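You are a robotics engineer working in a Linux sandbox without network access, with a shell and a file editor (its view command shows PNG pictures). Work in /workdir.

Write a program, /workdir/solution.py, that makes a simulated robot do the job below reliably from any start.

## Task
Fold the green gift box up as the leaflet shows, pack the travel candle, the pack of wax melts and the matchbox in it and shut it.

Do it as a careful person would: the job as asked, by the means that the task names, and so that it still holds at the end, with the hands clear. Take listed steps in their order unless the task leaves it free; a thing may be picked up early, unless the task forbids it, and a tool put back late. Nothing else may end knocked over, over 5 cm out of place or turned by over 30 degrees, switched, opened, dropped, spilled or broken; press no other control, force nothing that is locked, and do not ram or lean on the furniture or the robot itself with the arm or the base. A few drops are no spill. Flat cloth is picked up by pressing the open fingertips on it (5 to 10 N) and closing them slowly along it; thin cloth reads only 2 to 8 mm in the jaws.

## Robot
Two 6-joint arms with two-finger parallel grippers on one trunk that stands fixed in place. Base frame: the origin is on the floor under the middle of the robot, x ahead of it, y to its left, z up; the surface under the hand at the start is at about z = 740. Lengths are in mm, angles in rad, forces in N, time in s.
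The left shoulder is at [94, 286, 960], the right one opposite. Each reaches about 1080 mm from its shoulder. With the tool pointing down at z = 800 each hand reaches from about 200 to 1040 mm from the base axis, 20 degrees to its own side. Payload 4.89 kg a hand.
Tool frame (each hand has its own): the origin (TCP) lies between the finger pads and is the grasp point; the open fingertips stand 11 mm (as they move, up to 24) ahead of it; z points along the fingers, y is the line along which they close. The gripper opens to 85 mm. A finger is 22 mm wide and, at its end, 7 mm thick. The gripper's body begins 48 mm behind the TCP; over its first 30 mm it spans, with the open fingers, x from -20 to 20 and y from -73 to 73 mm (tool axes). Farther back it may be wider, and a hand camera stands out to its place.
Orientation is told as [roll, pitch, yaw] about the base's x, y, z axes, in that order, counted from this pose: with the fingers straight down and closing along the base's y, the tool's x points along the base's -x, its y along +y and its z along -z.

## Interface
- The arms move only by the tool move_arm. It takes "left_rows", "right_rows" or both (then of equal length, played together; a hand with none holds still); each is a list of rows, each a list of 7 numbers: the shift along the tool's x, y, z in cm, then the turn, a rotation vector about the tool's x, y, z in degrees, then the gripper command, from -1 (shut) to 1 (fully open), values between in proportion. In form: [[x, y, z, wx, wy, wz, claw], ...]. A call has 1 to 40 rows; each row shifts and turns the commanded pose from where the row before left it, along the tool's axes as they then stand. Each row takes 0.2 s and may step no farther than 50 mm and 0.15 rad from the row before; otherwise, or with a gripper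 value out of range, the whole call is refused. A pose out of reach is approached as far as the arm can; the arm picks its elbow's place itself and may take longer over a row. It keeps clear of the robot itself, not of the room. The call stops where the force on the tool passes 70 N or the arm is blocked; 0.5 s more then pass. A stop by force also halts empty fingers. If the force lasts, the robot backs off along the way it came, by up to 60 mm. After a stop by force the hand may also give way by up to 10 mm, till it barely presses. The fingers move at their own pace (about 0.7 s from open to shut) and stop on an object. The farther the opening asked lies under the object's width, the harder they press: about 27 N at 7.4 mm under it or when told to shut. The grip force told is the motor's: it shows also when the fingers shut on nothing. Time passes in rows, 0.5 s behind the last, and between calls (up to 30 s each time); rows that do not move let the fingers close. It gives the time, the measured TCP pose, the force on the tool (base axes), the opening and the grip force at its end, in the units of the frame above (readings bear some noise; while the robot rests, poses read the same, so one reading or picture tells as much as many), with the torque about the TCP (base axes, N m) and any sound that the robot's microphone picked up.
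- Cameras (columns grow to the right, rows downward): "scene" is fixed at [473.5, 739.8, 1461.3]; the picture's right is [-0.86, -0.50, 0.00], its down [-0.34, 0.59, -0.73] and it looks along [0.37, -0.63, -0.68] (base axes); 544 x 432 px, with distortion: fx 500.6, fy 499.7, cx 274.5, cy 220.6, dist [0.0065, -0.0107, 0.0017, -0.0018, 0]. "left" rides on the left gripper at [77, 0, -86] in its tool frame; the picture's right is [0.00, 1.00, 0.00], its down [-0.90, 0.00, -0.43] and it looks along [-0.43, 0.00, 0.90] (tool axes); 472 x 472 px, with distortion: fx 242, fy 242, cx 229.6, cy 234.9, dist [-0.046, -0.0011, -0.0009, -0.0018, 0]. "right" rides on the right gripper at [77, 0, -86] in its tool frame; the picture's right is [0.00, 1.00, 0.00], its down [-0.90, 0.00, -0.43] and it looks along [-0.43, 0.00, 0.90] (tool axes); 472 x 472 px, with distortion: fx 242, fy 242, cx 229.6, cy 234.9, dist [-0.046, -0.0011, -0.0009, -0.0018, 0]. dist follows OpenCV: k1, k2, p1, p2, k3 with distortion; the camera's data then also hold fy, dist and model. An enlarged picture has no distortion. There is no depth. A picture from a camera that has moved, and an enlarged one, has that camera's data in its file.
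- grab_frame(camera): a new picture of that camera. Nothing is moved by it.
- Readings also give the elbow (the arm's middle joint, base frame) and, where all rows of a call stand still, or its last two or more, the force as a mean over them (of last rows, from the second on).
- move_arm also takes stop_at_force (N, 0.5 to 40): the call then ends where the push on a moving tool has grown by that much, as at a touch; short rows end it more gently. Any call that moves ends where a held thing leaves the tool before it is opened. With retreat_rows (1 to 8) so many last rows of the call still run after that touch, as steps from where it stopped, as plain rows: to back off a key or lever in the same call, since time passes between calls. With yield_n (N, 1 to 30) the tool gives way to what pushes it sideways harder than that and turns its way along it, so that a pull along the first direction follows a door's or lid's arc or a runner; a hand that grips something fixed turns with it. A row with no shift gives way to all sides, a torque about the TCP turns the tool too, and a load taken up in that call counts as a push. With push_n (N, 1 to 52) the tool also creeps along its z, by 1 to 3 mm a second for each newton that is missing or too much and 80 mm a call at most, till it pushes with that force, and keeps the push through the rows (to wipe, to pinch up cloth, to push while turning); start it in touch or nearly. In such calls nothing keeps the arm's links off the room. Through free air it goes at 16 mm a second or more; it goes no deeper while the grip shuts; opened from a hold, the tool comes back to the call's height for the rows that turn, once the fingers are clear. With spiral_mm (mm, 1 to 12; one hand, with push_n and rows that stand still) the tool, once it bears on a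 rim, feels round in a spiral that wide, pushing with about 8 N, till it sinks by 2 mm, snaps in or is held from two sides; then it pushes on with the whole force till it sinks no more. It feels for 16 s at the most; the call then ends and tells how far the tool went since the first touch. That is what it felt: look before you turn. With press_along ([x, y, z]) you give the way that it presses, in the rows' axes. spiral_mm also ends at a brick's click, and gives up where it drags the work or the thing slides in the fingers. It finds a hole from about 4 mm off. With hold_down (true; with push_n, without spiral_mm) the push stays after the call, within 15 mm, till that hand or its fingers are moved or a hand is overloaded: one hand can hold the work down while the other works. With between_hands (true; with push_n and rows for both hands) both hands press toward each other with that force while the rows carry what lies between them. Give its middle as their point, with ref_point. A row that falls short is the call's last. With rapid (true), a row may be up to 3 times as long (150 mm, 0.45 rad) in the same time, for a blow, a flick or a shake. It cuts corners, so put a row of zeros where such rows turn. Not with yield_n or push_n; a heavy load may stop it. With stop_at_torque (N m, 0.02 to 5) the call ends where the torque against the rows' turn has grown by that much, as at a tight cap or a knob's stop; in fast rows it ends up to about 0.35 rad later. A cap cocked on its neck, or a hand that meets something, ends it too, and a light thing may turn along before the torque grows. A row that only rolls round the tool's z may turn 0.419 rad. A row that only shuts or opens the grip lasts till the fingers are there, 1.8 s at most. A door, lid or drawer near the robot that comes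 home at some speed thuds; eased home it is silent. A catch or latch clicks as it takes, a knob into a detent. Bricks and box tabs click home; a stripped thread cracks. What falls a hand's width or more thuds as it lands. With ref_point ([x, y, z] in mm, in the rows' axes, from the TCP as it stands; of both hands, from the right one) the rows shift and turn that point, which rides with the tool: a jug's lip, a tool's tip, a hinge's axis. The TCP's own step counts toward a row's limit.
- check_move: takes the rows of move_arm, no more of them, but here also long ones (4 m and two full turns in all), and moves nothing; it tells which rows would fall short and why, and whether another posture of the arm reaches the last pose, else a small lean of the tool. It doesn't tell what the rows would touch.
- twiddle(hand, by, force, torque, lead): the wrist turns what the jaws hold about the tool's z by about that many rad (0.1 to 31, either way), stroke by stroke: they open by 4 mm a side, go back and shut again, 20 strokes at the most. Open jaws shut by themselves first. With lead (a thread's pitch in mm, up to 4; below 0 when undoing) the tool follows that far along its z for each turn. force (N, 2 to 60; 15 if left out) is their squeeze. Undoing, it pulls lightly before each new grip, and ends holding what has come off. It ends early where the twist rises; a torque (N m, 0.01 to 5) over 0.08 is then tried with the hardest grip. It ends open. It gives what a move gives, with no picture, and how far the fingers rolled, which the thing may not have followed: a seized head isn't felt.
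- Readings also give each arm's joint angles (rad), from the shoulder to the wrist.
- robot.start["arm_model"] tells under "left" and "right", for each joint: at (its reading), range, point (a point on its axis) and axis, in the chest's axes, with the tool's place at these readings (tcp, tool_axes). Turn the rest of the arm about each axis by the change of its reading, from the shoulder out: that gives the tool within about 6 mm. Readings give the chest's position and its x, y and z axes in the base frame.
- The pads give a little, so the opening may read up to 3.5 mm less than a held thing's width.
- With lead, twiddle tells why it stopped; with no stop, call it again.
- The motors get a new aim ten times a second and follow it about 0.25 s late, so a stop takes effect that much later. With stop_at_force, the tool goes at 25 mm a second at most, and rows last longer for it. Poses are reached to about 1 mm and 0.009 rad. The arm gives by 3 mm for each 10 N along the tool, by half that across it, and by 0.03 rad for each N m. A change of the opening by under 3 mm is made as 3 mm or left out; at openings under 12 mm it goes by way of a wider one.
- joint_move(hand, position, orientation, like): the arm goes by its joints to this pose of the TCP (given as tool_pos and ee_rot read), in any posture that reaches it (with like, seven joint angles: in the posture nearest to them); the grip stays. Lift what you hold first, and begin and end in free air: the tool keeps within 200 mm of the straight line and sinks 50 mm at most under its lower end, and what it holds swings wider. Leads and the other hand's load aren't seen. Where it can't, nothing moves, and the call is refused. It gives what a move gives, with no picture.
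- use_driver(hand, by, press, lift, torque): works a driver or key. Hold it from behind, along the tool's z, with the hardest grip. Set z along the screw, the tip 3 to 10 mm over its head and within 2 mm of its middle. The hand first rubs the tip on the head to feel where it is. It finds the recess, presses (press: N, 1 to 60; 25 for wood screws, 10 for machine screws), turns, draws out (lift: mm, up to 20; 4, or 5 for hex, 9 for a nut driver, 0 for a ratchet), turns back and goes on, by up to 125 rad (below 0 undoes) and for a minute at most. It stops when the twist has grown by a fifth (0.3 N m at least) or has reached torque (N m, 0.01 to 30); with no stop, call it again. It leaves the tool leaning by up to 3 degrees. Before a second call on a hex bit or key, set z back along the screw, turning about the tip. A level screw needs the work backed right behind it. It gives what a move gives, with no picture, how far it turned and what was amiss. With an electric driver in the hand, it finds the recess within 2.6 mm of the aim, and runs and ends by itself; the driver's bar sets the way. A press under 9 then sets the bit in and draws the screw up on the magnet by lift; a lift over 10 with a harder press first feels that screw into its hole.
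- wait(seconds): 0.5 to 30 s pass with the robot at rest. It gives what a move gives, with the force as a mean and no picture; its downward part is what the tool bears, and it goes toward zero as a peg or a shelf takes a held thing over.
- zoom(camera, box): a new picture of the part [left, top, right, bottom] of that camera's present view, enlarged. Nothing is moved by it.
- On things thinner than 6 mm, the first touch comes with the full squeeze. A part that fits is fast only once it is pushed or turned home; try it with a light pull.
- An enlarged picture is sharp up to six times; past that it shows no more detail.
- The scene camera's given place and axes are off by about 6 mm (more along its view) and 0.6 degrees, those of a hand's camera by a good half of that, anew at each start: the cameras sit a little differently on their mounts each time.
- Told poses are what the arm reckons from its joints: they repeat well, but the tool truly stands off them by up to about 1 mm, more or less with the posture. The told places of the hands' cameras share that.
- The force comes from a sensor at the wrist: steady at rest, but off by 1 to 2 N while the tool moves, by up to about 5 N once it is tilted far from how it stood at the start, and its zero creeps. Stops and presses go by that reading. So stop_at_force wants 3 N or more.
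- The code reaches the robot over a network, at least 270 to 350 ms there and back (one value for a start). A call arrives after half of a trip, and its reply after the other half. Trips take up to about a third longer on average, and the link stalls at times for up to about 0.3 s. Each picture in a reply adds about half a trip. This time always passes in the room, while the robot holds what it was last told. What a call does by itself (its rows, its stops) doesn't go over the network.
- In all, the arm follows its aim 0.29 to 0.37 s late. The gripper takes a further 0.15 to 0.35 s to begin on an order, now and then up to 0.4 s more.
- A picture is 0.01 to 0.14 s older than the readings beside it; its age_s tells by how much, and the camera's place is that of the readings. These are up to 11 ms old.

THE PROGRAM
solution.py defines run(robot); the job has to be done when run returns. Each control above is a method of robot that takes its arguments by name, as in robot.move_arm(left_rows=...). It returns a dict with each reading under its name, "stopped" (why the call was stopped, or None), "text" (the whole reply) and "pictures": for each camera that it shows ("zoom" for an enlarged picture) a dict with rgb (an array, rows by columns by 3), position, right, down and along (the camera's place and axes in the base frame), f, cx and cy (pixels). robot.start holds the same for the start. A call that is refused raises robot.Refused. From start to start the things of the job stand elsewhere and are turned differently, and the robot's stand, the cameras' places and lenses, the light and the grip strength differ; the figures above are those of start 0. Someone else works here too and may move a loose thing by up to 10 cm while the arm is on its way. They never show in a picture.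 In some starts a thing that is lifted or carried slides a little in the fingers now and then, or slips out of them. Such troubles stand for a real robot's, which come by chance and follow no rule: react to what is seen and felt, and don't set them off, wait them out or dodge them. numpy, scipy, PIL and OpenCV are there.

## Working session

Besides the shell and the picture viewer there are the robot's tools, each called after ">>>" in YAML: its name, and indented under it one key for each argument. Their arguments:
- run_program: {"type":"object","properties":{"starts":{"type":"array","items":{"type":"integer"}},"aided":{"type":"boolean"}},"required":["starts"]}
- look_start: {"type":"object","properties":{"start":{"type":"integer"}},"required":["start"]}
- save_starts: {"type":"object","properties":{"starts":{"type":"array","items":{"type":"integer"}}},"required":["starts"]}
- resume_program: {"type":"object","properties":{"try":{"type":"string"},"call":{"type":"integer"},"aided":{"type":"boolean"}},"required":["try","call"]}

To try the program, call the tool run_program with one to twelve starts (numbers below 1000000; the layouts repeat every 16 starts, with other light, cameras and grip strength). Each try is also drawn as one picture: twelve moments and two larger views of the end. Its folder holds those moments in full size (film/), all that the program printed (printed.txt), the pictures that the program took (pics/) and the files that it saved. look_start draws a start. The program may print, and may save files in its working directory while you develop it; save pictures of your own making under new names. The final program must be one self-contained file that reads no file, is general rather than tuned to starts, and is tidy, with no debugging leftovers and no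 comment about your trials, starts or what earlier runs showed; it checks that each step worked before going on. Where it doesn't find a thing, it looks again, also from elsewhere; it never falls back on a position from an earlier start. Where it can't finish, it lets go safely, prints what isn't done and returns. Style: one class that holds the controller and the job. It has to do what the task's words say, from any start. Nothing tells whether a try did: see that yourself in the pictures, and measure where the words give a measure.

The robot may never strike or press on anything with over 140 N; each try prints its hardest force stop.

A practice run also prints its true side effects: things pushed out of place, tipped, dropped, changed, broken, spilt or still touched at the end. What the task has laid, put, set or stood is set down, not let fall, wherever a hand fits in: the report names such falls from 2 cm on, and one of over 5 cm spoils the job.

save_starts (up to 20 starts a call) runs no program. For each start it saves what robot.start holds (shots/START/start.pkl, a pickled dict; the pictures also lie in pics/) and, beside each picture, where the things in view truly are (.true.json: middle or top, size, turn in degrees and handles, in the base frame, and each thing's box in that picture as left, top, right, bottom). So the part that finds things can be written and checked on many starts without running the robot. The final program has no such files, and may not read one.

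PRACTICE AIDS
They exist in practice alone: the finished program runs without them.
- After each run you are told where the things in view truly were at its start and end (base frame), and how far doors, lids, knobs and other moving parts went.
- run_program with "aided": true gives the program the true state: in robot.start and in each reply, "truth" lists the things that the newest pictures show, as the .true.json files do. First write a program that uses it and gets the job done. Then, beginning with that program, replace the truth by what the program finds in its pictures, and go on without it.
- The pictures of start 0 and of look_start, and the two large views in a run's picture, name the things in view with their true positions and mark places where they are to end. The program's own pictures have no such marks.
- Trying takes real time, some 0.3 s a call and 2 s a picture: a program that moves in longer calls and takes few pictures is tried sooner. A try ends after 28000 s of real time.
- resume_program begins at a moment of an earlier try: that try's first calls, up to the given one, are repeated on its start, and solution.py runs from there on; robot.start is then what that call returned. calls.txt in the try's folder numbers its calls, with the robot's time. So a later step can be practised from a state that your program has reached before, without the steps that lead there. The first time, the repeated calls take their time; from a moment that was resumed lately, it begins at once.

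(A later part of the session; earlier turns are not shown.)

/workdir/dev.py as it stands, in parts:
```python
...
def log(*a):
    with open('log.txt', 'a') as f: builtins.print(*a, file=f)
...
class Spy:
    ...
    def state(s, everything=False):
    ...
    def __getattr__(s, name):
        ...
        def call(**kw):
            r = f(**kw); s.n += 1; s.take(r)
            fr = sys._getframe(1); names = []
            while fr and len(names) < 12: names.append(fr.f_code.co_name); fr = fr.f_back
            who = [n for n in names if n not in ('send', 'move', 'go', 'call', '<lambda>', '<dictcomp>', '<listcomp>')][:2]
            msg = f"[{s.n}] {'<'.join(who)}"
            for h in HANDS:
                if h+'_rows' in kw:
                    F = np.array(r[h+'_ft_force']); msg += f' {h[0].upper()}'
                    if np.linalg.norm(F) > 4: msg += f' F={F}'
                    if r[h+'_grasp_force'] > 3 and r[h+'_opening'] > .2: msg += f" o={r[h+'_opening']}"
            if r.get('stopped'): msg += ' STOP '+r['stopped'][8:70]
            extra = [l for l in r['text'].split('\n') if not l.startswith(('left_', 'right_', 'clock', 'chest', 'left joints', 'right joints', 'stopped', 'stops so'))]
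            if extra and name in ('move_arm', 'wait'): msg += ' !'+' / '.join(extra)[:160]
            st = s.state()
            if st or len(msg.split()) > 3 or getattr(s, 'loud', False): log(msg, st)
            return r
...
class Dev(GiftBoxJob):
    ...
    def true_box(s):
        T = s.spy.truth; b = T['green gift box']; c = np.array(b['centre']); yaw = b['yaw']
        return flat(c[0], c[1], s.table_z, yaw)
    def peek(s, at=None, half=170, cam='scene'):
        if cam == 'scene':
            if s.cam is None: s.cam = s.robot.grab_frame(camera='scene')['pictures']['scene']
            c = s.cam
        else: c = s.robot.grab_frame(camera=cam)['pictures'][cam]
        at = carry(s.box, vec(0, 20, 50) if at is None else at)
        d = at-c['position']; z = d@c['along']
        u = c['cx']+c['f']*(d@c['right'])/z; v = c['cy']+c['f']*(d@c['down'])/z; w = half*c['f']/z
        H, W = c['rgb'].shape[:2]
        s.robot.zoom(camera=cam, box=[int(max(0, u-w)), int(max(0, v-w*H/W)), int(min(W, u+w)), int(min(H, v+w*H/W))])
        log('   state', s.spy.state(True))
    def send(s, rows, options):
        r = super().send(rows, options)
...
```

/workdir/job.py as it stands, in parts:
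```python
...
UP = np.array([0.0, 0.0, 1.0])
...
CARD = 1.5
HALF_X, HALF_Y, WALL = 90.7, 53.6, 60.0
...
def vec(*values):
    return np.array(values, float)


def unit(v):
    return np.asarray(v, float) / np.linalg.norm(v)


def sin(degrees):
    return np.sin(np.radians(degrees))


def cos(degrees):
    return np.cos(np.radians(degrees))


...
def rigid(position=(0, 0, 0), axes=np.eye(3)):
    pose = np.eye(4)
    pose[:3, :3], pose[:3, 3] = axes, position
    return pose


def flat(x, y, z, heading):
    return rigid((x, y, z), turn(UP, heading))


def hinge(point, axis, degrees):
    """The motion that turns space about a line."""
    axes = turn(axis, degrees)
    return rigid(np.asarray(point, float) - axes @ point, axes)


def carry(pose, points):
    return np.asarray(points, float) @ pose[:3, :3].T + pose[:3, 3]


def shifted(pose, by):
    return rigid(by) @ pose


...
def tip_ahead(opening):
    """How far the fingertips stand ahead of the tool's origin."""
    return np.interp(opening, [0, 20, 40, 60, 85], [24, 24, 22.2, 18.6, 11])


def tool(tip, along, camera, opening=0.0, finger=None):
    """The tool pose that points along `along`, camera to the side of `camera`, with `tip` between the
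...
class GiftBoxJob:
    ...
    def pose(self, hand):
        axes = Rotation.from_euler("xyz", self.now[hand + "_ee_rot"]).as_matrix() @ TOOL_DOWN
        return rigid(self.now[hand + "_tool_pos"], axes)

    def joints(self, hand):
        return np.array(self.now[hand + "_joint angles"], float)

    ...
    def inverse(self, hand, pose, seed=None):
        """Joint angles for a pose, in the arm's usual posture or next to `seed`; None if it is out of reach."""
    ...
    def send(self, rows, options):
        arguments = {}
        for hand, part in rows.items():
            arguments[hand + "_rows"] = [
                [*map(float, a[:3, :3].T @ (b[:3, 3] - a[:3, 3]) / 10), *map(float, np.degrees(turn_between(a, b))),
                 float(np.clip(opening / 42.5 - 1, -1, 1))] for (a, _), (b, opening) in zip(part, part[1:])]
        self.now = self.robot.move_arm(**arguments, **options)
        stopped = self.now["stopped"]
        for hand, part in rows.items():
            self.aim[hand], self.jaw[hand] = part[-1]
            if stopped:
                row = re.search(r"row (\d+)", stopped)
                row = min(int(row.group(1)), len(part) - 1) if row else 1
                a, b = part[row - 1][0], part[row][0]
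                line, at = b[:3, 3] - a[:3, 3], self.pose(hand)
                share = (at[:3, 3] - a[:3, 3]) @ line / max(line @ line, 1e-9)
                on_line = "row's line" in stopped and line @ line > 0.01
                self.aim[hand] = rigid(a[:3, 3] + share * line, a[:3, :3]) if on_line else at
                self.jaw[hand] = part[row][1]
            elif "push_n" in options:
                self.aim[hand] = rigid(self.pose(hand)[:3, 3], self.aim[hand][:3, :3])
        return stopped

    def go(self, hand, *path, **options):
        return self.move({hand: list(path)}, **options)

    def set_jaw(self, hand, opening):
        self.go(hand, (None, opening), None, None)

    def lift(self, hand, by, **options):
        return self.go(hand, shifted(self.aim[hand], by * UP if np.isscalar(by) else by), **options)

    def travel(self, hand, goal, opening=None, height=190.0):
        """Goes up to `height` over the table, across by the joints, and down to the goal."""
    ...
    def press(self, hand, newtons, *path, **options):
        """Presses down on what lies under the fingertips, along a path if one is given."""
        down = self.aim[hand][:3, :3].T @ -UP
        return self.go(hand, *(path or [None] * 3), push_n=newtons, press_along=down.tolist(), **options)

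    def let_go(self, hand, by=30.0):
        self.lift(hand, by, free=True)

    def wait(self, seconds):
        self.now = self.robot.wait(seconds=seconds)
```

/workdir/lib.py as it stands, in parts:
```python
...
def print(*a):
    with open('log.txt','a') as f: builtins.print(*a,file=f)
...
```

```bash
cd /workdir && ls runs pics shots/0 shots/0/pics && cat solution.py && cat shots/0/pics/000_scene.true.json | head -c 6000
```

```text
pics:

runs:
002_start0
003_start0
004_start0
005_start0
006_start0
007_start0
008_start0
009_start0
010_start0
011_start0

shots/0:
pics
start.pkl

shots/0/pics:
000_left.json
000_left.png
000_left.true.json
000_right.json
000_right.png
000_right.true.json
000_scene.json
000_scene.png
000_scene.true.json
import sys; sys.path.insert(0,'/workdir')
from lib import *
def run(robot):
    c = C(robot)
    c.go(right=[(c.cmd['right'][0]+V(0,0,40),None,1)],left=[(c.cmd['left'][0]+V(-60,40,60),)]); c.sync()
    c.look()
    o, B = c.boxf()
    W = lambda *p: o + B@V(*p)
    RR = B@frame(V(-np.sin(.7),0,-np.cos(.7)), V(1,0,0))
    dn=list(RR.T@V(0,0,-1))
    c.go(right=[(W(60,65,40)-11*RR[:,2],RR,1),(W(60,65,12)-11*RR[:,2],)])
    c.go(right=[(None,)]*3,push_n=25,press_along=dn,hold_down=True,tag='press')
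    RL = B@frame(V(.45,.35,-1), V(-1,0,0))
    X=-45
    def T(a,r=42,off=10):
        a=np.radians(a); return (W(X,-53.6-r*np.cos(a)-off*np.sin(a),1+r*np.sin(a)-off*np.cos(a))-18*RL[:,2],RL,-1)
    c.go(left=[(T(50,90)[0],RL,-1),T(40,70),T(40)],tag='behind')
    for top in (130,150,160,170,176,180):
        c.go(left=[T(a) for a in list(range(60,top,15))+[top]],step=15,tag=f'push {top}',stop_at_force=20)
        c.go(left=[T(a) for a in range(top-15,50,-20)],step=25,tag='release')
    c.take(robot.wait(seconds=20)); print(c.ang())
    # ear: backwards, then sweep and pinch
    RV = B@frame(V(0,0,-1), V(-1,0,0))
    A=lambda x,y,op,z=30:(W(x,y-op/2-3,z+tip_len(op)),RV,op/42.5-1)
    c.go(left=[(W(X,-110,120),),(W(-125,-35,120),RV),(W(-125,-35,54),)])
    c.go(left=[(W(-125,-85,54),)],step=10,tag='ear back')
    c.go(left=[(W(-125,-35,54),),(W(-125,-35,120),)],tag='rel')
    c.go(left=[A(-125,-95,70,90),A(-125,-95,70)],tag='ear')
    c.go(left=[A(-122,-55,70),A(-112,-25,70),A(-85,-12,70)],step=10,tag='ear 90')
    c.go(left=[A(-62,-22,70),A(-58,-25,45)],step=10,tag='ear 130')
    c.go(left=[A(-58,-35,25),A(-58,-42,12),A(-58,-49,0),(None,),(None,)],step=3,tag='pinch')
    c.go(left=[A(-58,-25,45),(None,),(None,),A(-58,-25,45,90)],step=10,tag='rel')
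    c.look(at=W(-0,-50,50),half=200)
{"time_s": 0.0, "things": [{"name": "green gift box", "centre": [723.0, 197.0, 741.0], "size": [181.0, 107.0, 2.0], "yaw": -80.0, "tilt": 0, "foot_top_z": [740.0, 742.0], "box": [262, 246, 349, 334]}, {"name": "travel candle", "centre": [932.0, 410.0, 753.0], "size": [56.0, 56.0, 26.0], "yaw": -36.0, "tilt": 0, "foot_top_z": [740.0, 766.0], "box": [124, 300, 160, 335]}, {"name": "green gift box inside", "top": [727.0, 198.0, 742.0], "size": [142.0, 81.0], "yaw": -80.0}, {"name": "pack of wax melts", "centre": [807.0, -87.0, 749.0], "size": [72.0, 40.0, 18.0], "yaw": -152.0, "tilt": 0, "foot_top_z": [740.0, 758.0], "box": [317, 177, 350, 195]}, {"name": "matchbox", "centre": [899.0, -40.0, 748.0], "size": [56.0, 36.0, 17.0], "yaw": -161.0, "tilt": 0, "foot_top_z": [740.0, 757.0], "box": [274, 174, 301, 193]}, {"name": "green gift box left front ear", "centre": [624.0, 293.0, 741.0], "handles": [[624.0, 312.0, 741.0]], "moves": "turns", "axis": [0.99, 0.17, 0.0], "pivot": [625.0, 270.0, 741.0], "now": -0.0, "shut_open": [90.0, 0.0], "box": [315, 334, 355, 366]}, {"name": "green gift box left inner wall", "centre": [692.0, 379.0, 741.0], "handles": [[688.0, 401.0, 741.0]], "moves": "turns", "axis": [0.99, 0.17, 0.0], "pivot": [697.0, 350.0, 741.0], "now": 0.0, "shut_open": [90.0, 0.0], "box": [237, 346, 309, 398]}, {"name": "green gift box left wall top", "centre": [697.0, 348.0, 741.0], "moves": "turns", "axis": [0.99, 0.17, 0.0], "pivot": [698.0, 346.0, 741.0], "now": 0.0, "shut_open": [90.0, 0.0], "box": [250, 344, 310, 366]}, {"name": "green gift box left outer wall", "centre": [703.0, 316.0, 741.0], "moves": "turns", "axis": [0.99, 0.17, 0.0], "pivot": [708.0, 286.0, 741.0], "now": -0.0, "shut_open": [90.0, 0.0], "box": [249, 316, 322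, 365]}, {"name": "green gift box front wall", "centre": [641.0, 183.0, 741.0], "moves": "turns", "axis": [-0.17, 0.99, 0.0], "pivot": [670.0, 188.0, 741.0], "now": 0.0, "shut_open": [90.0, 0.0], "box": [322, 261, 376, 345]}, {"name": "green gift box right inner wall", "centre": [754.0, 14.0, 741.0], "handles": [[758.0, -7.0, 741.0]], "moves": "turns", "axis": [-0.99, -0.17, 0.0], "pivot": [749.0, 44.0, 741.0], "now": 0.0, "shut_open": [90.0, 0.0], "box": [308, 208, 361, 238]}, {"name": "green gift box left back ear", "centre": [785.0, 321.0, 741.0], "handles": [[778.0, 338.0, 741.0]], "moves": "turns", "axis": [0.99, 0.17, 0.0], "pivot": [791.0, 298.0, 741.0], "now": 0.0, "shut_open": [90.0, 0.0], "box": [228, 306, 262, 337]}, {"name": "green gift box right front ear", "centre": [661.0, 73.0, 741.0], "handles": [[668.0, 56.0, 741.0]], "moves": "turns", "axis": [-0.99, -0.17, 0.0], "pivot": [655.0, 96.0, 741.0], "now": -0.0, "shut_open": [90.0, 0.0], "box": [350, 245, 368, 265]}, {"name": "green gift box right wall top", "centre": [749.0, 46.0, 741.0], "moves": "turns", "axis": [-0.99, -0.17, 0.0], "pivot": [749.0, 48.0, 741.0], "now": 0.0, "shut_open": [90.0, 0.0], "box": [307, 225, 355, 239]}, {"name": "green gift box right outer wall", "centre": [743.0, 78.0, 741.0], "moves": "turns", "axis": [-0.99, -0.17, 0.0], "pivot": [738.0, 107.0, 741.0], "now": -0.0, "shut_open": [90.0, 0.0], "box": [297, 226, 357, 260]}, {"name": "green gift box back wall", "centre": [805.0, 211.0, 741.0], "moves": "turns", "axis": [0.17, -0.99, 0.0], "pivot": [776.0, 206.0, 741.0], "now": -0.0, "shut_open": [90.0, 0.0], "box": [232, 239, 296, 315]}]}
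```

View /workdir/start0/pics/000_scene.png

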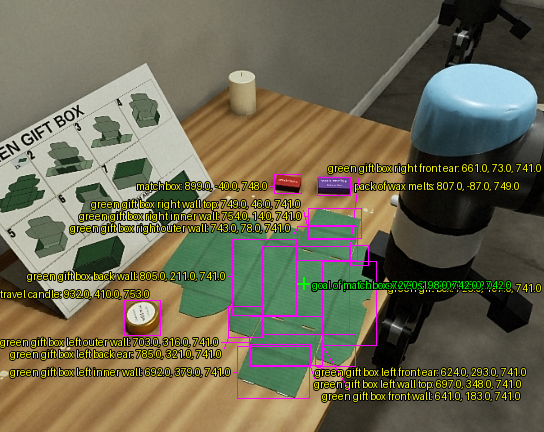

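```bash
cd /workdir && cat /tmp/ortho.py; cat > solution.py <<'E'
import sys; sys.path.insert(0,'/workdir')
from dev import *
import pickle
def cam_pose(job, at, along, down):
    # tool pose that puts the camera at 'at'
    a=unit(along); d=unit(down-a*(a@down)); r=np.cross(d,a)
    ct=np.column_stack([vec(0,1,0),unit(vec(-.9,0,-.43)),unit(vec(-.43,0,.9))])
    R=np.column_stack([r,d,a])@ct.T
    return rigid(at-R@vec(77,0,-86),R)
def run(robot):
    j=Dev(robot); j.box=j.true_box(); B=j.box[:3,:3]
    pics=[]
    j.lift('left',vec(-50,60,60))
    for (x,y,z) in [(0,20,330),(110,-40,230),(90,150,230)]:
        p=cam_pose(j,carry(j.box,vec(x,y,z)),-UP,B@vec(0,-1,0))
        j.travel('right',p,85)
        log(j.pose('right')[:3,3],j.joints('right'))
        pics.append(j.robot.grab_frame(camera='right')['pictures']['right'])
        for bx in ([60,40,410,390],[236,0,472,236],[236,120,472,356],[100,0,336,236],[100,120,336,356]) if z<300 else ([0,0,472,472],):
            pics.append(j.robot.zoom(camera='right',box=bx)['pictures']['zoom'])
    pickle.dump((pics,j.box,j.spy.truth),open('pics.pkl','wb'))
E
```

```text
import pickle,numpy as np,cv2
def proj(c,P):
    d=P-c['position']; z=d@c['along']; x=d@c['right']/z; y=d@c['down']/z
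    k=c.get('dist',[0]*5); r2=x*x+y*y; g=1+k[0]*r2+k[1]*r2*r2
    u=x*g+2*k[2]*x*y+k[3]*(r2+2*x*x); v=y*g+k[2]*(r2+2*y*y)+2*k[3]*x*y
    u=c['cx']+c['f']*u; v=c['cy']+c.get('fy',c['f'])*v
    u[(z<10)|(r2>3)]=-1
    return u.astype('f4'),v.astype('f4')
ims=[]
for i in range(16):
    s=pickle.load(open(f'shots/{i}/start.pkl','rb'))
    X,Y=np.meshgrid(np.arange(1350,50,-4.),np.arange(900,-1100,-4.),indexing='ij')
    P=np.dstack([X,Y,X*0+740])
    out=np.zeros(X.shape+(3,),np.uint8)
    for n in ('right','left','scene'):
        c=s['pictures'][n]; u,v=proj(c,P); im=cv2.remap(c['rgb'],u,v,cv2.INTER_LINEAR)
        m=(im.max(2)>45)&((im.max(2).astype(int)-im.min(2)>35)|(out.max(2)==0)); out[m]=im[m]
    for x in range(200,1300,200):
        for y in range(-1000,900,200): cv2.circle(out,(int((900-y)/4),int((1350-x)/4)),2 if y else 3,(255,255,255) if (x,y)!=(600,0) else (0,0,255),-1)
    cv2.putText(out,str(i),(5,25),0,1,(255,255,0),2)
    ims.append(out)
cv2.imwrite('/tmp/a.png',np.vstack([np.hstack(ims[i*4:i*4+4]) for i in range(4)])[:,:,::-1])
```

>>> run_program:
  starts: [0]
  aided: true

```text
start 0: the program ran to its end; ended at 22 s after 18 calls; force stops 0; side effects: none; picture: runs/012_start0/film.png
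truly, at the start (base frame, mm): green gift box middle [723.0, 197.0, 741.0], turned -80.0 degrees; travel candle middle [932.0, 410.0, 753.0], turned -36.0 degrees; green gift box inside top [727.0, 198.0, 742.0], turned -80.0 degrees; pack of wax melts middle [807.0, -87.0, 749.0], turned -152.0 degrees; matchbox middle [899.0, -40.0, 748.0], turned -161.0 degrees; green gift box left front ear middle [624.0, 293.0, 741.0], turned to -0.0 degrees (shut 90.0, open 0.0); green gift box left inner wall middle [692.0, 379.0, 741.0], turned to 0.0 degrees (shut 90.0, open 0.0); green gift box left wall top middle [697.0, 348.0, 741.0], turned to 0.0 degrees (shut 90.0, open 0.0); green gift box left outer wall middle [703.0, 316.0, 741.0], turned to -0.0 degrees (shut 90.0, open 0.0); green gift box front wall middle [641.0, 183.0, 741.0], turned to 0.0 degrees (shut 90.0, open 0.0); green gift box right inner wall middle [754.0, 14.0, 741.0], turned to 0.0 degrees (shut 90.0, open 0.0); green gift box left back ear middle [785.0, 321.0, 741.0], turned to 0.0 degrees (shut 90.0, open 0.0); green gift box right front ear middle [661.0, 73.0, 741.0], turned to -0.0 degrees (shut 90.0, open 0.0); green gift box right wall top middle [749.0, 46.0, 741.0], turned to 0.0 degrees (shut 90.0, open 0.0); green gift box right outer wall middle [743.0, 78.0, 741.0], turned to -0.0 degrees (shut 90.0, open 0.0); green gift box back wall middle [805.0, 211.0, 741.0], turned to -0.0 degrees (shut 90.0, open 0.0)
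truly, at the end (base frame, mm): green gift box middle [723.0, 197.0, 741.0], turned -80.0 degrees; travel candle middle [932.0, 410.0, 753.0], turned -36.0 degrees; green gift box inside top [727.0, 198.0, 742.0], turned -80.0 degrees; pack of wax melts middle [807.0, -87.0, 749.0], turned -152.0 degrees; matchbox middle [899.0, -40.0, 748.0], turned -161.0 degrees; green gift box right back ear middle [823.0, 100.0, 741.0], turned to 0.0 degrees (shut 90.0, open 0.0); green gift box right lid wing middle [905.0, 122.0, 741.0], turned to 0.0 degrees (shut 90.0, open 0.0); green gift box back wall middle [805.0, 211.0, 741.0], turned to -0.0 degrees (shut 90.0, open 0.0); green gift box lid middle [887.0, 225.0, 741.0], turned to -0.0 degrees (shut 90.0, open 0.0); green gift box right outer wall middle [743.0, 78.0, 741.0], turned to -0.0 degrees (shut 90.0, open 0.0); green gift box right wall top middle [749.0, 46.0, 741.0], turned to 0.0 degrees (shut 90.0, open 0.0); green gift box right inner wall middle [754.0, 14.0, 741.0], turned to 0.0 degrees (shut 90.0, open 0.0); green gift box tuck flap middle [965.0, 238.0, 741.0], turned to -0.0 degrees (shut 90.0, open 0.0); green gift box left lid wing middle [870.0, 329.0, 741.0], turned to 0.0 degrees (shut 90.0, open 0.0); green gift box right front ear middle [661.0, 73.0, 741.0], turned to -0.0 degrees (shut 90.0, open 0.0); green gift box left back ear middle [785.0, 321.0, 741.0], turned to 0.0 degrees (shut 90.0, open 0.0)
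truly, parts that move: green gift box left front ear turns from 90 (shut) to 0 (open) degrees: -0 at the start, -0 to -0 on the way, -0 at the end; green gift box left inner wall turns from 90 (shut) to 0 (open) degrees: 0 at the start, 0 to 0 on the way, 0 at the end; green gift box left wall top turns from 90 (shut) to 0 (open) degrees: 0 at the start, 0 to 0 on the way, 0 at the end; green gift box left outer wall turns from 90 (shut) to 0 (open) degrees: -0 at the start, -0 to -0 on the way, -0 at the end; green gift box front wall turns from 90 (shut) to 0 (open) degrees: 0 at the start, 0 to 0 on the way, 0 at the end; green gift box right inner wall turns from 90 (shut) to 0 (open) degrees: 0 at the start, 0 to 0 on the way, 0 at the end; green gift box left back ear turns from 90 (shut) to 0 (open) degrees: 0 at the start, 0 to 0 on the way, 0 at the end; green gift box right front ear turns from 90 (shut) to 0 (open) degrees: -0 at the start, -0 to -0 on the way, -0 at the end
```

```bash
cd /workdir && ./lg && cat > /tmp/rect.py <<'E'
import sys; sys.path.insert(0,'/workdir')
from job import *
import pickle
def proj(c,P):
    d=P-c['position']; z=d@c['along']; x=d@c['right']/z; y=d@c['down']/z
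    k=c.get('dist',[0]*5); r2=x*x+y*y; g=1+k[0]*r2+k[1]*r2*r2
    u=x*g+2*k[2]*x*y+k[3]*(r2+2*x*x); v=y*g+k[2]*(r2+2*y*y)+2*k[3]*x*y
    u=c['cx']+c['f']*u; v=c['cy']+c.get('fy',c['f'])*v
    u[(z<10)|(r2>3)]=-1
    return u.astype('f4'),v.astype('f4')
pics,box,T=pickle.load(open('/workdir/runs/012_start0/pics.pkl','rb'))
print([ (k,np.shape(v)) for k,v in pics[1].items()])
def rect(c,x0,x1,y0,y1,s):
    X,Y=np.meshgrid(np.arange(x0,x1,1/s),np.arange(y1,y0,-1/s))
    P=carry(box,np.dstack([X,Y,X*0+1.5])); u,v=proj(c,P); im=cv2.remap(c['rgb'],u,v,cv2.INTER_LINEAR)
    for x in range(x0,x1,10):
        for y in range(y0,y1+1,10):
            cv2.circle(im,(int((x-x0)*s),int((y1-y)*s)),2 if x%50==0 and y%50==0 else 0,(255,255,255),-1)
    return im
a=rect(pics[0],-250,250,-150,300,2)
cv2.imwrite('/tmp/a.png',a[:,:,::-1])
a=rect(pics[3],0,250,-130,120,4); cv2.imwrite('/tmp/b.png',a[:,:,::-1])
a=rect(pics[9],-20,200,50,290,4); cv2.imwrite('/tmp/c.png',a[:,:,::-1])
E
python3 /tmp/rect.py
```

```text
/workdir/runs/012_start0
[1] lift<run L box@723,197,741,-80,0 matchbox@899,-40,748,-161,0 melts@807,-87,749,-152,0 candle@932,410,753,-36,0
[2] travel<run R 
[710.7 195.  959.2] [ 0.7  0.9  0.   0.9  2.2  1.8 -2.7]
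[3] run<<module> 
[4] run<<module> 
[5] travel<run R 
[670.9  75.6 859.2] [ 0.6  0.7  0.   1.5  2.6  1.7 -2.8]
[6] run<<module> 
[7] run<<module> 
[8] run<<module> 
[9] run<<module> 
[10] run<<module> 
[11] run<<module> 
[12] travel<run R 
[854.  128.7 859.6] [ 0.5  1.2  0.   0.7  2.2  1.7 -2.8]
[13] run<<module> 
[14] run<<module> 
[15] run<<module> 
[16] run<<module> 
[17] run<<module> 
[18] run<<module> 
[('position', (3,)), ('right', (3,)), ('down', (3,)), ('along', (3,)), ('f', ()), ('cx', ()), ('cy', ()), ('age_s', ()), ('rgb', (472, 472, 3))]
```

View /tmp/a.png

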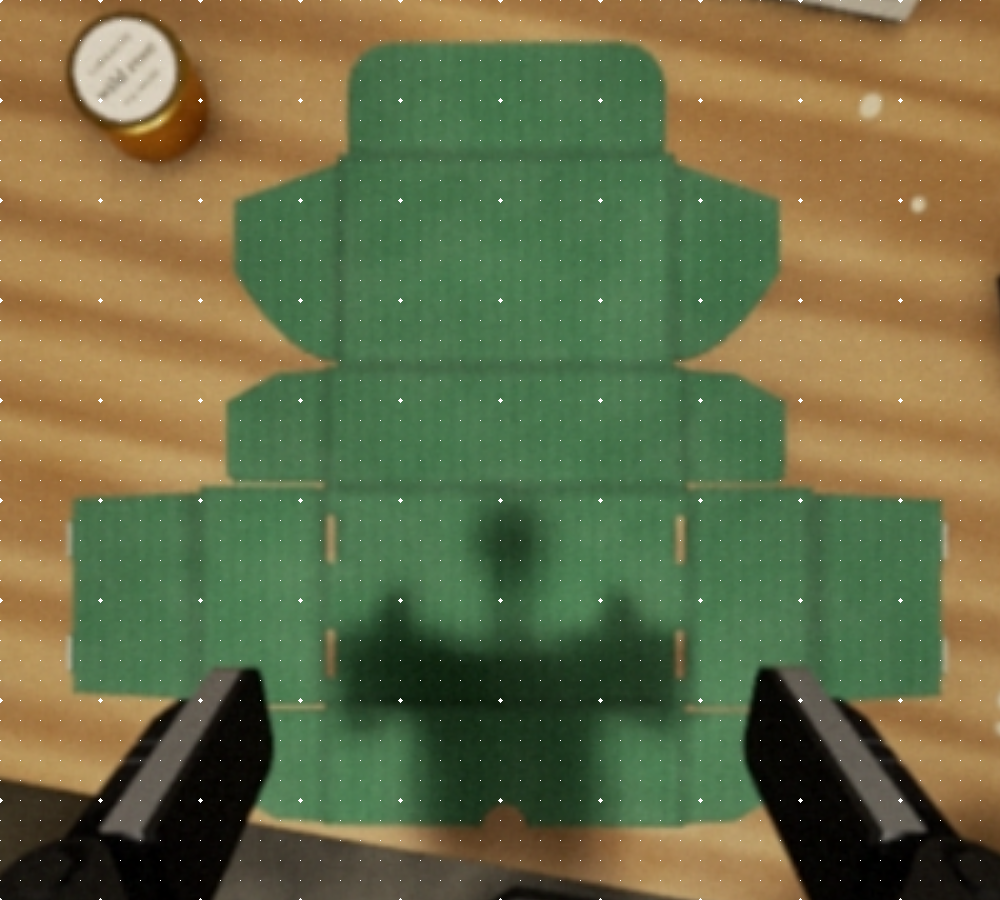

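View /tmp/b.png

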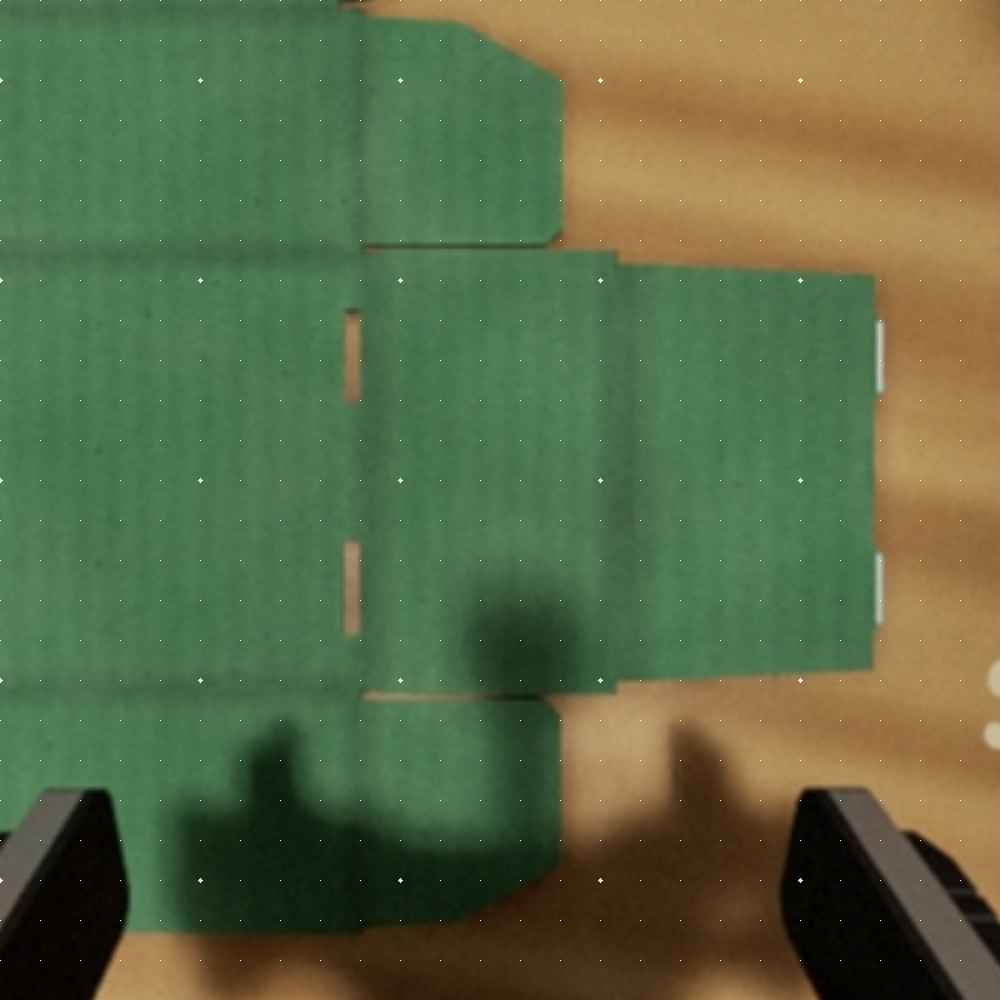

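View /tmp/c.png

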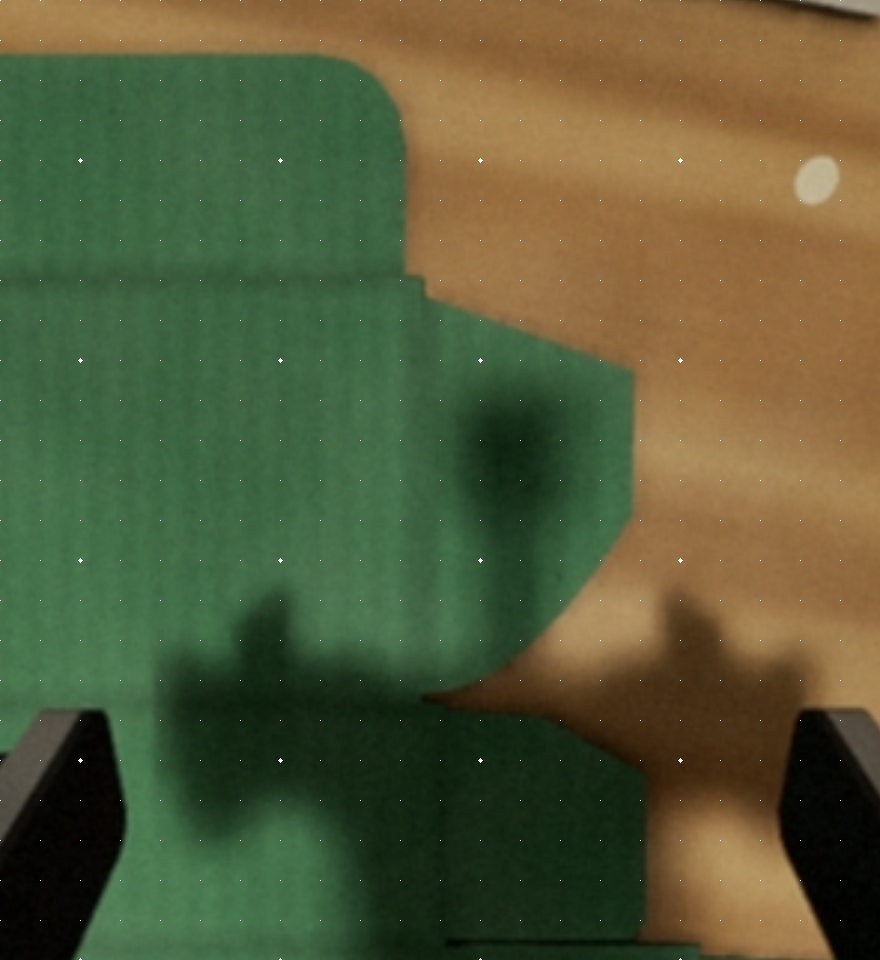

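```bash
cd /workdir
python3 - <<'E'
import re
s=open('/workdir/job.py').read()
s+='''
    def hold(self, hand, spot, lean, newtons=22.0, opening=0.0, camera=(0, -1, 0)):
        """Pins the card to the table at `spot` of the box, the hand leaning towards `lean`."""
        pose = self.box @ tool((*spot, 7), -UP - vec(*lean, 0), camera, opening)
        self.travel(hand, shifted(pose, 40 * UP), opening)
        self.go(hand, pose)
        self.press(hand, newtons, hold_down=True)

    # ------------------------------------------------------------------ folding

    def drag(self, hand, goal):
        """Slides the flat blank to `goal` under two open fingertips."""
        spot = tool((0, 50, 6), -UP, (0, 1, 0), 85)
        self.travel(hand, self.box @ spot, 85)
        self.press(hand, 8)
        start = self.aim[hand]
        self.press(hand, 8, goal @ np.linalg.inv(self.box) @ start, step=8, twist=0.04)
        self.box = goal

    @staticmethod
    def front_grip(angle, camera, radius=44.0):
        """The tool pose that holds the front wall when that stands at `angle`."""
        up_wall = vec(0, -cos(angle), sin(angle))
        return tool(vec(0, -HALF_Y, CARD / 2) + (radius - tip_ahead(0)) * up_wall, -up_wall, (camera, 0, 0))
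'''
open('/workdir/job.py','w').write(s)
E
cat > solution.py <<'E'
import sys; sys.path.insert(0,'/workdir')
from dev import *
def back(pose,d): return pose@rigid((0,0,-d))
def run(robot):
    j=Dev(robot); j.box=j.true_box(); j.peek()
    edge=589
    goal=flat(edge+8+HALF_Y,100,740,-90)
    j.drag('left',goal); j.let_go('left',60); j.peek(); j.box=j.true_box()
    g='right'; h='left'; cam=1
    G=lambda a:j.box@j.front_grip(a,cam)
    for c in (1,-1): log(c,[None if (q:=j.inverse(g,j.box@j.front_grip(a,c))) is None else q for a in (15,90,140)])
    j.hold(h,(-50,165),(-.8,0),12)
    j.travel(g,back(G(15),70),70); j.go(g,G(15)); j.set_jaw(g,0); j.peek()
    j.let_go(h,20)
    j.box=shifted(j.box,vec(-105,0,0)); j.go(g,shifted(G(15),2*UP),step=15)
    pose=j.box@tool((-50,240,7),-UP-vec(-.9,0,0),(0,-1,0))
    j.go(h,shifted(pose,20*UP),pose); j.press(h,12,hold_down=True); j.peek()
    def turned(b,f): return shifted(j.box@hinge((0,HALF_Y,.75),(-1,0,0),b)@j.front_grip(f,cam),UP*(2+2*sin(b)))
    j.go(g,*[turned(b,15-35*b/140) for b in range(10,101,10)],step=15); j.peek()
    j.go(g,*[turned(b,15-35*b/140) for b in range(110,141,10)],step=15); j.peek()
    j.go(g,*[turned(b,0) for b in range(120,69,-10)],step=15)
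    j.let_go(h,15); j.lift(h,vec(0,150,60)); j.peek()
    j.box=shifted(j.box,vec(125,0,0)); j.go(g,turned(70,15),step=12); j.peek()
    j.go(g,*[turned(b,15+(70-b)*.7) for b in range(60,-1,-10)],step=15); j.peek()
    j.go(g,*[turned(0,f) for f in range(70,141,10)],step=15); j.peek()
    j.go(g,*[turned(0,f) for f in range(130,69,-10)],step=15); j.set_jaw(g,40); j.peek()
    j.set_jaw(g,0)
    j.go(g,*[turned(0,f) for f in range(70,141,10)],step=15); j.wait(30); j.wait(30)
    j.go(g,*[turned(0,f) for f in range(130,69,-10)],step=15); j.set_jaw(g,40); j.peek()
    j.go(g,back(j.aim[g],70)); j.peek()
E
```

```text
(no output)
```

>>> run_program:
  starts: [0]
  aided: true

```text
start 0: the program ran to its end; ended at 157 s after 45 calls; force stops 0; side effects: none; picture: runs/013_start0/film.png
truly, at the start (base frame, mm): green gift box middle [723.0, 197.0, 741.0], turned -80.0 degrees; travel candle middle [932.0, 410.0, 753.0], turned -36.0 degrees; green gift box inside top [727.0, 198.0, 742.0], turned -80.0 degrees; pack of wax melts middle [807.0, -87.0, 749.0], turned -152.0 degrees; matchbox middle [899.0, -40.0, 748.0], turned -161.0 degrees; green gift box left front ear middle [624.0, 293.0, 741.0], turned to -0.0 degrees (shut 90.0, open 0.0); green gift box left inner wall middle [692.0, 379.0, 741.0], turned to 0.0 degrees (shut 90.0, open 0.0); green gift box left wall top middle [697.0, 348.0, 741.0], turned to 0.0 degrees (shut 90.0, open 0.0); green gift box left outer wall middle [703.0, 316.0, 741.0], turned to -0.0 degrees (shut 90.0, open 0.0); green gift box front wall middle [641.0, 183.0, 741.0], turned to 0.0 degrees (shut 90.0, open 0.0); green gift box right inner wall middle [754.0, 14.0, 741.0], turned to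 0.0 degrees (shut 90.0, open 0.0); green gift box left back ear middle [785.0, 321.0, 741.0], turned to 0.0 degrees (shut 90.0, open 0.0); green gift box right front ear middle [661.0, 73.0, 741.0], turned to -0.0 degrees (shut 90.0, open 0.0); green gift box right wall top middle [749.0, 46.0, 741.0], turned to 0.0 degrees (shut 90.0, open 0.0); green gift box right outer wall middle [743.0, 78.0, 741.0], turned to -0.0 degrees (shut 90.0, open 0.0); green gift box back wall middle [805.0, 211.0, 741.0], turned to -0.0 degrees (shut 90.0, open 0.0)
truly, at the end (base frame, mm): green gift box middle [684.0, 122.0, 741.0], turned -85.0 degrees; travel candle middle [932.0, 410.0, 753.0], turned -36.0 degrees; green gift box inside top [688.0, 122.0, 742.0], turned -85.0 degrees; pack of wax melts middle [807.0, -87.0, 749.0], turned -152.0 degrees; matchbox middle [899.0, -40.0, 748.0], turned -161.0 degrees; green gift box front wall middle [615.0, 116.0, 766.0], turned to 57.7 degrees (shut 90.0, open 0.0); green gift box left lid wing middle [803.0, 237.0, 827.0], turned to 0.1 degrees (shut 90.0, open 0.0); green gift box right front ear middle [626.0, 5.0, 765.0], turned to 0.0 degrees (shut 90.0, open 0.0); green gift box left back ear middle [747.0, 240.0, 763.0], turned to 0.1 degrees (shut 90.0, open 0.0); green gift box left front ear middle [607.0, 228.0, 765.0], turned to 0.0 degrees (shut 90.0, open 0.0); green gift box left inner wall middle [669.0, 306.0, 742.0], turned to 0.0 degrees (shut 90.0, open 0.0); green gift box left wall top middle [671.0, 275.0, 741.0], turned to 0.0 degrees (shut 90.0, open 0.0); green gift box left outer wall middle [674.0, 243.0, 741.0], turned to 0.4 degrees (shut 90.0, open 0.0); green gift box right outer wall middle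 [695.0, 1.0, 741.0], turned to 0.1 degrees (shut 90.0, open 0.0); green gift box back wall middle [757.0, 128.0, 764.0], turned to 49.3 degrees (shut 90.0, open 0.0); green gift box right wall top middle [697.0, -31.0, 741.0], turned to -0.0 degrees (shut 90.0, open 0.0)
truly, parts that move: green gift box left front ear turns from 90 (shut) to 0 (open) degrees: -0 at the start, -0 to -0 on the way, 0 at the end; green gift box left inner wall turns from 90 (shut) to 0 (open) degrees: 0 at the start, 0 to 0 on the way, 0 at the end; green gift box left wall top turns from 90 (shut) to 0 (open) degrees: 0 at the start, 0 to 0 on the way, 0 at the end; green gift box left outer wall turns from 90 (shut) to 0 (open) degrees: -0 at the start, -0.5 to 0.7 on the way, 0.4 at the end; green gift box front wall turns from 90 (shut) to 0 (open) degrees: 0 at the start, -12.3 to 122.9 on the way, 57.7 at the end; green gift box right inner wall turns from 90 (shut) to 0 (open) degrees: 0 at the start, 0 to 0 on the way, 0 at the end; green gift box left back ear turns from 90 (shut) to 0 (open) degrees: 0 at the start, 0 to 0.1 on the way, 0.1 at the end; green gift box right front ear turns from 90 (shut) to 0 (open) degrees: -0 at the start, -0 to -0 on the way, 0 at the end
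```

```bash
cd /workdir && ./lg
```

```text
/workdir/runs/013_start0
[1] peek<run box@723,197,741,-80,0 matchbox@899,-40,748,-161,0 melts@807,-87,749,-152,0 candle@932,410,753,-36,0
[2] peek<run 
   state 
[3] travel<drag L 
[4] press<drag L F=[-2.8  0.3 10.4] 
[5] press<drag L F=[2.3 1.2 5.4] box@667,122,741,-85,0
[6] lift<let_go L 
    left off by [-1.2 -1.4 -4.8] 0.5deg
[7] peek<run 
   state 
1 [array([ 0.8,  1.3,  0. ,  1.5,  4. ,  2.3, -1.3]), array([ 0.6,  0.9,  0. ,  1.2,  2.1,  1.6, -1.1]), None]
-1 [array([0.8, 1.3, 0. , 1.5, 4. , 2.3, 1.8]), array([0.6, 0.9, 0. , 1.2, 2.1, 1.6, 2.1]), None]
[8] travel<hold L 
[9] hold<run L 
[10] press<hold L F=[-5.1  1.6 13.3] 
[11] travel<run R F=[-0.9 -2.4  4.8] 
[12] run<<module> R F=[-1.3 -2.6  4.4] 
[13] set_jaw<run R F=[-11.9  -4.3   4.3] o=4.9 F=10
    right off by [-4.4 -0.2 -2.6] 0.1deg
[14] peek<run 
   state F=10
[15] lift<let_go L F=14 box@669,123,741,-85,0
    left off by [-0.3  0.  -5.2] 0.3deg
[16] run<<module> R F=[-0.4 -2.7  5.1] o=1.9 box@566,122,742,-85,1
[17] run<<module> L 
[18] press<run L F=[-5.9  1.3 16.5] 
[19] peek<run 
   state F=14
[20] run<<module> R o=1.9 B=97 F=-7 box@627,128,794,-85,97
[21] peek<run 
   state B=97 F=-7
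[22] run<<module> R F=[4.  9.3 8.8] o=1.9 !right hand out of reach, approached as far as the arm can: row 6 (row 6: joint 3 at its end (1 is at the shoulder); short by 11.0 mm and 0.052 rad) B=121 F=-12 box@647,130,787,-85,121
    right off by [-28.8  -2.2  27.2] 11.3deg
[23] peek<run 
   state B=121 F=-12
[24] run<<module> R o=1.9 B=50 F=5 TUCK=3 box@588,125,794,-85,54
    right off by [-31.5  -3.5  -8.4] 11.2deg
[25] lift<let_go L B=56 F=1 TUCK=1 box@585,123,791,-85,58
    left off by [-0.6 -0.2 -5. ] 0.2deg
[26] lift<run L 
[27] peek<run 
   state B=56
[28] run<<module> R o=1.9 B=68 box@694,122,808,-85,73
    right off by [-34.6  -3.8  16.9] 10.9deg
[29] peek<run 
   state B=68
[30] run<<module> R F=[-0.8 -1.   4.1] o=1.9 B=51 F=50 box@683,122,744,-85,3
    right off by [-13.2  -2.    3.4] 11.0deg
[31] peek<run 
   state B=51 F=50
[32] run<<module> R o=1.9 !right hand out of reach, approached as far as the arm can: row 15 (row 15: joint 3 at its end (1 is at the shoulder); short by 6.0 mm and 0.087 rad) F=121 box@677,121,744,-85,3
    right off by [-16.8  -3.3  15.6] 16.2deg
[33] peek<run 
   state B=50 F=121
[34] run<<module> R o=1.9 F=51 box@682,120,744,-86,3
    right off by [-18.1  -3.6   1.8] 16.2deg
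[35] set_jaw<run R box@682,121,741,-85,0
    right off by [-18.1  -3.4   1.7] 16.2deg
[36] peek<run 
   state B=50 F=51
[37] set_jaw<run R o=1.9 box@685,121,742,-85,1
    right off by [-18.1  -3.4   1.7] 16.2deg
[38] run<<module> R o=1.9 F=123 box@675,121,742,-85,1
    right off by [-16.4  -3.1  15.5] 16.4deg
[39] wait<run 
[40] wait<run 
[41] run<<module> R o=1.9 F=53 box@685,122,742,-85,1
    right off by [-18.5  -3.4   1.8] 16.1deg
[42] set_jaw<run R F=58
    right off by [-18.5  -3.3   1.8] 16.1deg
[43] peek<run 
   state B=49 F=58
[44] run<<module> R 
    right off by [-36.   -4.4  -8.1] 16.1deg
[45] peek<run 
   state B=49 F=58
```

```bash
cd /workdir && python3 - <<'E'
s=open('/workdir/job.py').read()
s=s.replace('''            elif "push_n" in options:
                self.aim[hand] = rigid(self.pose(hand)[:3, 3], self.aim[hand][:3, :3])
''','''            elif hand + " hand out of reach" in self.now["text"]:
                self.aim[hand] = self.pose(hand)
            elif "push_n" in options:
                self.aim[hand] = rigid(self.pose(hand)[:3, 3] - 5 * UP, self.aim[hand][:3, :3])
''')
open('/workdir/job.py','w').write(s)
s=open('/workdir/dev.py').read()
s=s.replace("        log('   state', s.spy.state(True))\n","        if s.spy.state(True): log('   state', s.spy.state(True))\n")
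s=s.replace("if st or len(msg.split()) > 3 or getattr(s, 'loud', False): log(msg, st)","if st or len(msg.split()) > 3 or getattr(s, 'loud', False): log(msg, st)")
s=s.replace("who = [n for n in names if n not in ('send', 'move', 'go', 'call', '<lambda>', '<dictcomp>', '<listcomp>')][:2]","who = [n for n in names if n not in ('send', 'move', 'go', 'call', '<lambda>', '<dictcomp>', '<listcomp>', '<module>')][:2]")
open('/workdir/dev.py','w').write(s)
E
cat > solution.py <<'E'
import sys; sys.path.insert(0,'/workdir')
from dev import *
def back(pose,d): return pose@rigid((0,0,-d))
def run(robot):
    j=Dev(robot); j.box=j.true_box(); j.peek()
    edge=589
    goal=flat(edge-8+HALF_Y,190,740,-92)
    j.drag('right',goal); j.let_go('right',60); j.peek(); j.box=j.true_box()
    g='left'; h='right'; cam=1
    G=lambda a:j.box@j.front_grip(a,cam)
    j.hold(h,(50,165),(.8,0),12)
    j.travel(g,back(G(15),70),70); j.go(g,G(15)); j.set_jaw(g,0); j.peek()
    j.let_go(h,20)
    j.box=shifted(j.box,vec(-105,0,0)); j.go(g,shifted(G(15),2*UP),step=15)
    pose=j.box@tool((50,240,7),-UP-vec(.9,0,0),(0,-1,0))
    j.go(h,shifted(pose,20*UP),pose); j.press(h,12,hold_down=True); j.peek()
    def turned(b,f): return shifted(j.box@hinge((0,HALF_Y,.75),(-1,0,0),b)@j.front_grip(f,cam),UP*(1+2*sin(b)))
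    j.go(g,*[turned(b,15-25*b/140) for b in range(10,141,10)],step=15); j.peek()
    j.go(g,*[turned(b,0) for b in range(120,69,-10)],step=15)
    j.let_go(h,15); j.lift(h,vec(0,-150,60)); j.peek()
    j.box=shifted(j.box,vec(115,0,0)); j.go(g,turned(70,15),step=12); j.peek()
    j.go(g,*[turned(b,15+(70-b)*.7) for b in range(60,-1,-10)],step=15); j.peek()
    def cyc(top,n=1,low=70,dwell=0):
        log('--- cycle',top,n,low,dwell)
        for k in range(n):
            j.go(g,*[turned(0,f) for f in range(70 if k==0 else low,top+1,10)],step=15)
            if dwell: j.wait(dwell)
            j.go(g,*[turned(0,f) for f in range(top,(70 if k==n-1 else low)-1,-10)],step=15)
        j.set_jaw(g,60); log('REST',j.spy.truth['F']['now']); j.set_jaw(g,0)
    cyc(130); cyc(130); cyc(130); cyc(130,dwell=30); cyc(130); cyc(130,5,110); cyc(130,4); cyc(130,3,20); cyc(140); cyc(150)
    j.set_jaw(g,50)
    j.go(g,back(j.aim[g],70)); j.peek()
E
```

```text
(no output)
```

>>> run_program:
  starts: [0]
  aided: true

```text
start 0: the program crashed; ended at 1 s after 2 calls; force stops 0; side effects: none; picture: runs/014_start0/film.png
truly, at the start (base frame, mm): green gift box middle [723.0, 197.0, 741.0], turned -80.0 degrees; travel candle middle [932.0, 410.0, 753.0], turned -36.0 degrees; green gift box inside top [727.0, 198.0, 742.0], turned -80.0 degrees; pack of wax melts middle [807.0, -87.0, 749.0], turned -152.0 degrees; matchbox middle [899.0, -40.0, 748.0], turned -161.0 degrees; green gift box left front ear middle [624.0, 293.0, 741.0], turned to -0.0 degrees (shut 90.0, open 0.0); green gift box left inner wall middle [692.0, 379.0, 741.0], turned to 0.0 degrees (shut 90.0, open 0.0); green gift box left wall top middle [697.0, 348.0, 741.0],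 turned to 0.0 degrees (shut 90.0, open 0.0); green gift box left outer wall middle [703.0, 316.0, 741.0], turned to -0.0 degrees (shut 90.0, open 0.0); green gift box front wall middle [641.0, 183.0, 741.0], turned to 0.0 degrees (shut 90.0, open 0.0); green gift box right inner wall middle [754.0, 14.0, 741.0], turned to 0.0 degrees (shut 90.0, open 0.0); green gift box left back ear middle [785.0, 321.0, 741.0], turned to 0.0 degrees (shut 90.0, open 0.0); green gift box right front ear middle [661.0, 73.0, 741.0], turned to -0.0 degrees (shut 90.0, open 0.0); green gift box right wall top middle [749.0, 46.0, 741.0], turned to 0.0 degrees (shut 90.0, open 0.0); green gift box right outer wall middle [743.0, 78.0, 741.0], turned to -0.0 degrees (shut 90.0, open 0.0); green gift box back wall middle [805.0, 211.0, 741.0], turned to -0.0 degrees (shut 90.0, open 0.0)
truly, at the end (base frame, mm): green gift box middle [723.0, 197.0, 741.0], turned -80.0 degrees; travel candle middle [932.0, 410.0, 753.0], turned -36.0 degrees; green gift box inside top [727.0, 198.0, 742.0], turned -80.0 degrees; pack of wax melts middle [807.0, -87.0, 749.0], turned -152.0 degrees; matchbox middle [899.0, -40.0, 748.0], turned -161.0 degrees; green gift box left front ear middle [624.0, 293.0, 741.0], turned to -0.0 degrees (shut 90.0, open 0.0); green gift box left inner wall middle [692.0, 379.0, 741.0], turned to 0.0 degrees (shut 90.0, open 0.0); green gift box left wall top middle [697.0, 348.0, 741.0], turned to 0.0 degrees (shut 90.0, open 0.0); green gift box left outer wall middle [703.0, 316.0, 741.0], turned to -0.0 degrees (shut 90.0, open 0.0); green gift box front wall middle [641.0, 183.0, 741.0], turned to 0.0 degrees (shut 90.0, open 0.0); green gift box right inner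 wall middle [754.0, 14.0, 741.0], turned to 0.0 degrees (shut 90.0, open 0.0); green gift box left back ear middle [785.0, 321.0, 741.0], turned to 0.0 degrees (shut 90.0, open 0.0); green gift box right front ear middle [661.0, 73.0, 741.0], turned to -0.0 degrees (shut 90.0, open 0.0); green gift box right wall top middle [749.0, 46.0, 741.0], turned to 0.0 degrees (shut 90.0, open 0.0); green gift box right outer wall middle [743.0, 78.0, 741.0], turned to -0.0 degrees (shut 90.0, open 0.0); green gift box back wall middle [805.0, 211.0, 741.0], turned to -0.0 degrees (shut 90.0, open 0.0)
truly, parts that move: green gift box left front ear turns from 90 (shut) to 0 (open) degrees: -0 at the start, -0 to -0 on the way, -0 at the end; green gift box left inner wall turns from 90 (shut) to 0 (open) degrees: 0 at the start, 0 to 0 on the way, 0 at the end; green gift box left wall top turns from 90 (shut) to 0 (open) degrees: 0 at the start, 0 to 0 on the way, 0 at the end; green gift box left outer wall turns from 90 (shut) to 0 (open) degrees: -0 at the start, -0 to -0 on the way, -0 at the end; green gift box front wall turns from 90 (shut) to 0 (open) degrees: 0 at the start, 0 to 0 on the way, 0 at the end; green gift box right inner wall turns from 90 (shut) to 0 (open) degrees: 0 at the start, 0 to 0 on the way, 0 at the end; green gift box left back ear turns from 90 (shut) to 0 (open) degrees: 0 at the start, 0 to 0 on the way, 0 at the end; green gift box right front ear turns from 90 (shut) to 0 (open) degrees: -0 at the start, -0 to -0 on the way, -0 at the end
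Traceback (most recent call last):
  File "solution.py", line 8, in run
    j.drag('right',goal); j.let_go('right',60); j.peek(); j.box=j.true_box()
    ~~~~~~^^^^^^^^^^^^^^
  File "/workdir/job.py", line 265, in drag
    self.travel(hand, self.box @ spot, 85)
    ~~~~~~~~~~~^^^^^^^^^^^^^^^^^^^^^^^^^^^
  File "/workdir/job.py", line 235, in travel
    raise Trouble("a place is out of reach")
job.Trouble: a place is out of reach
```

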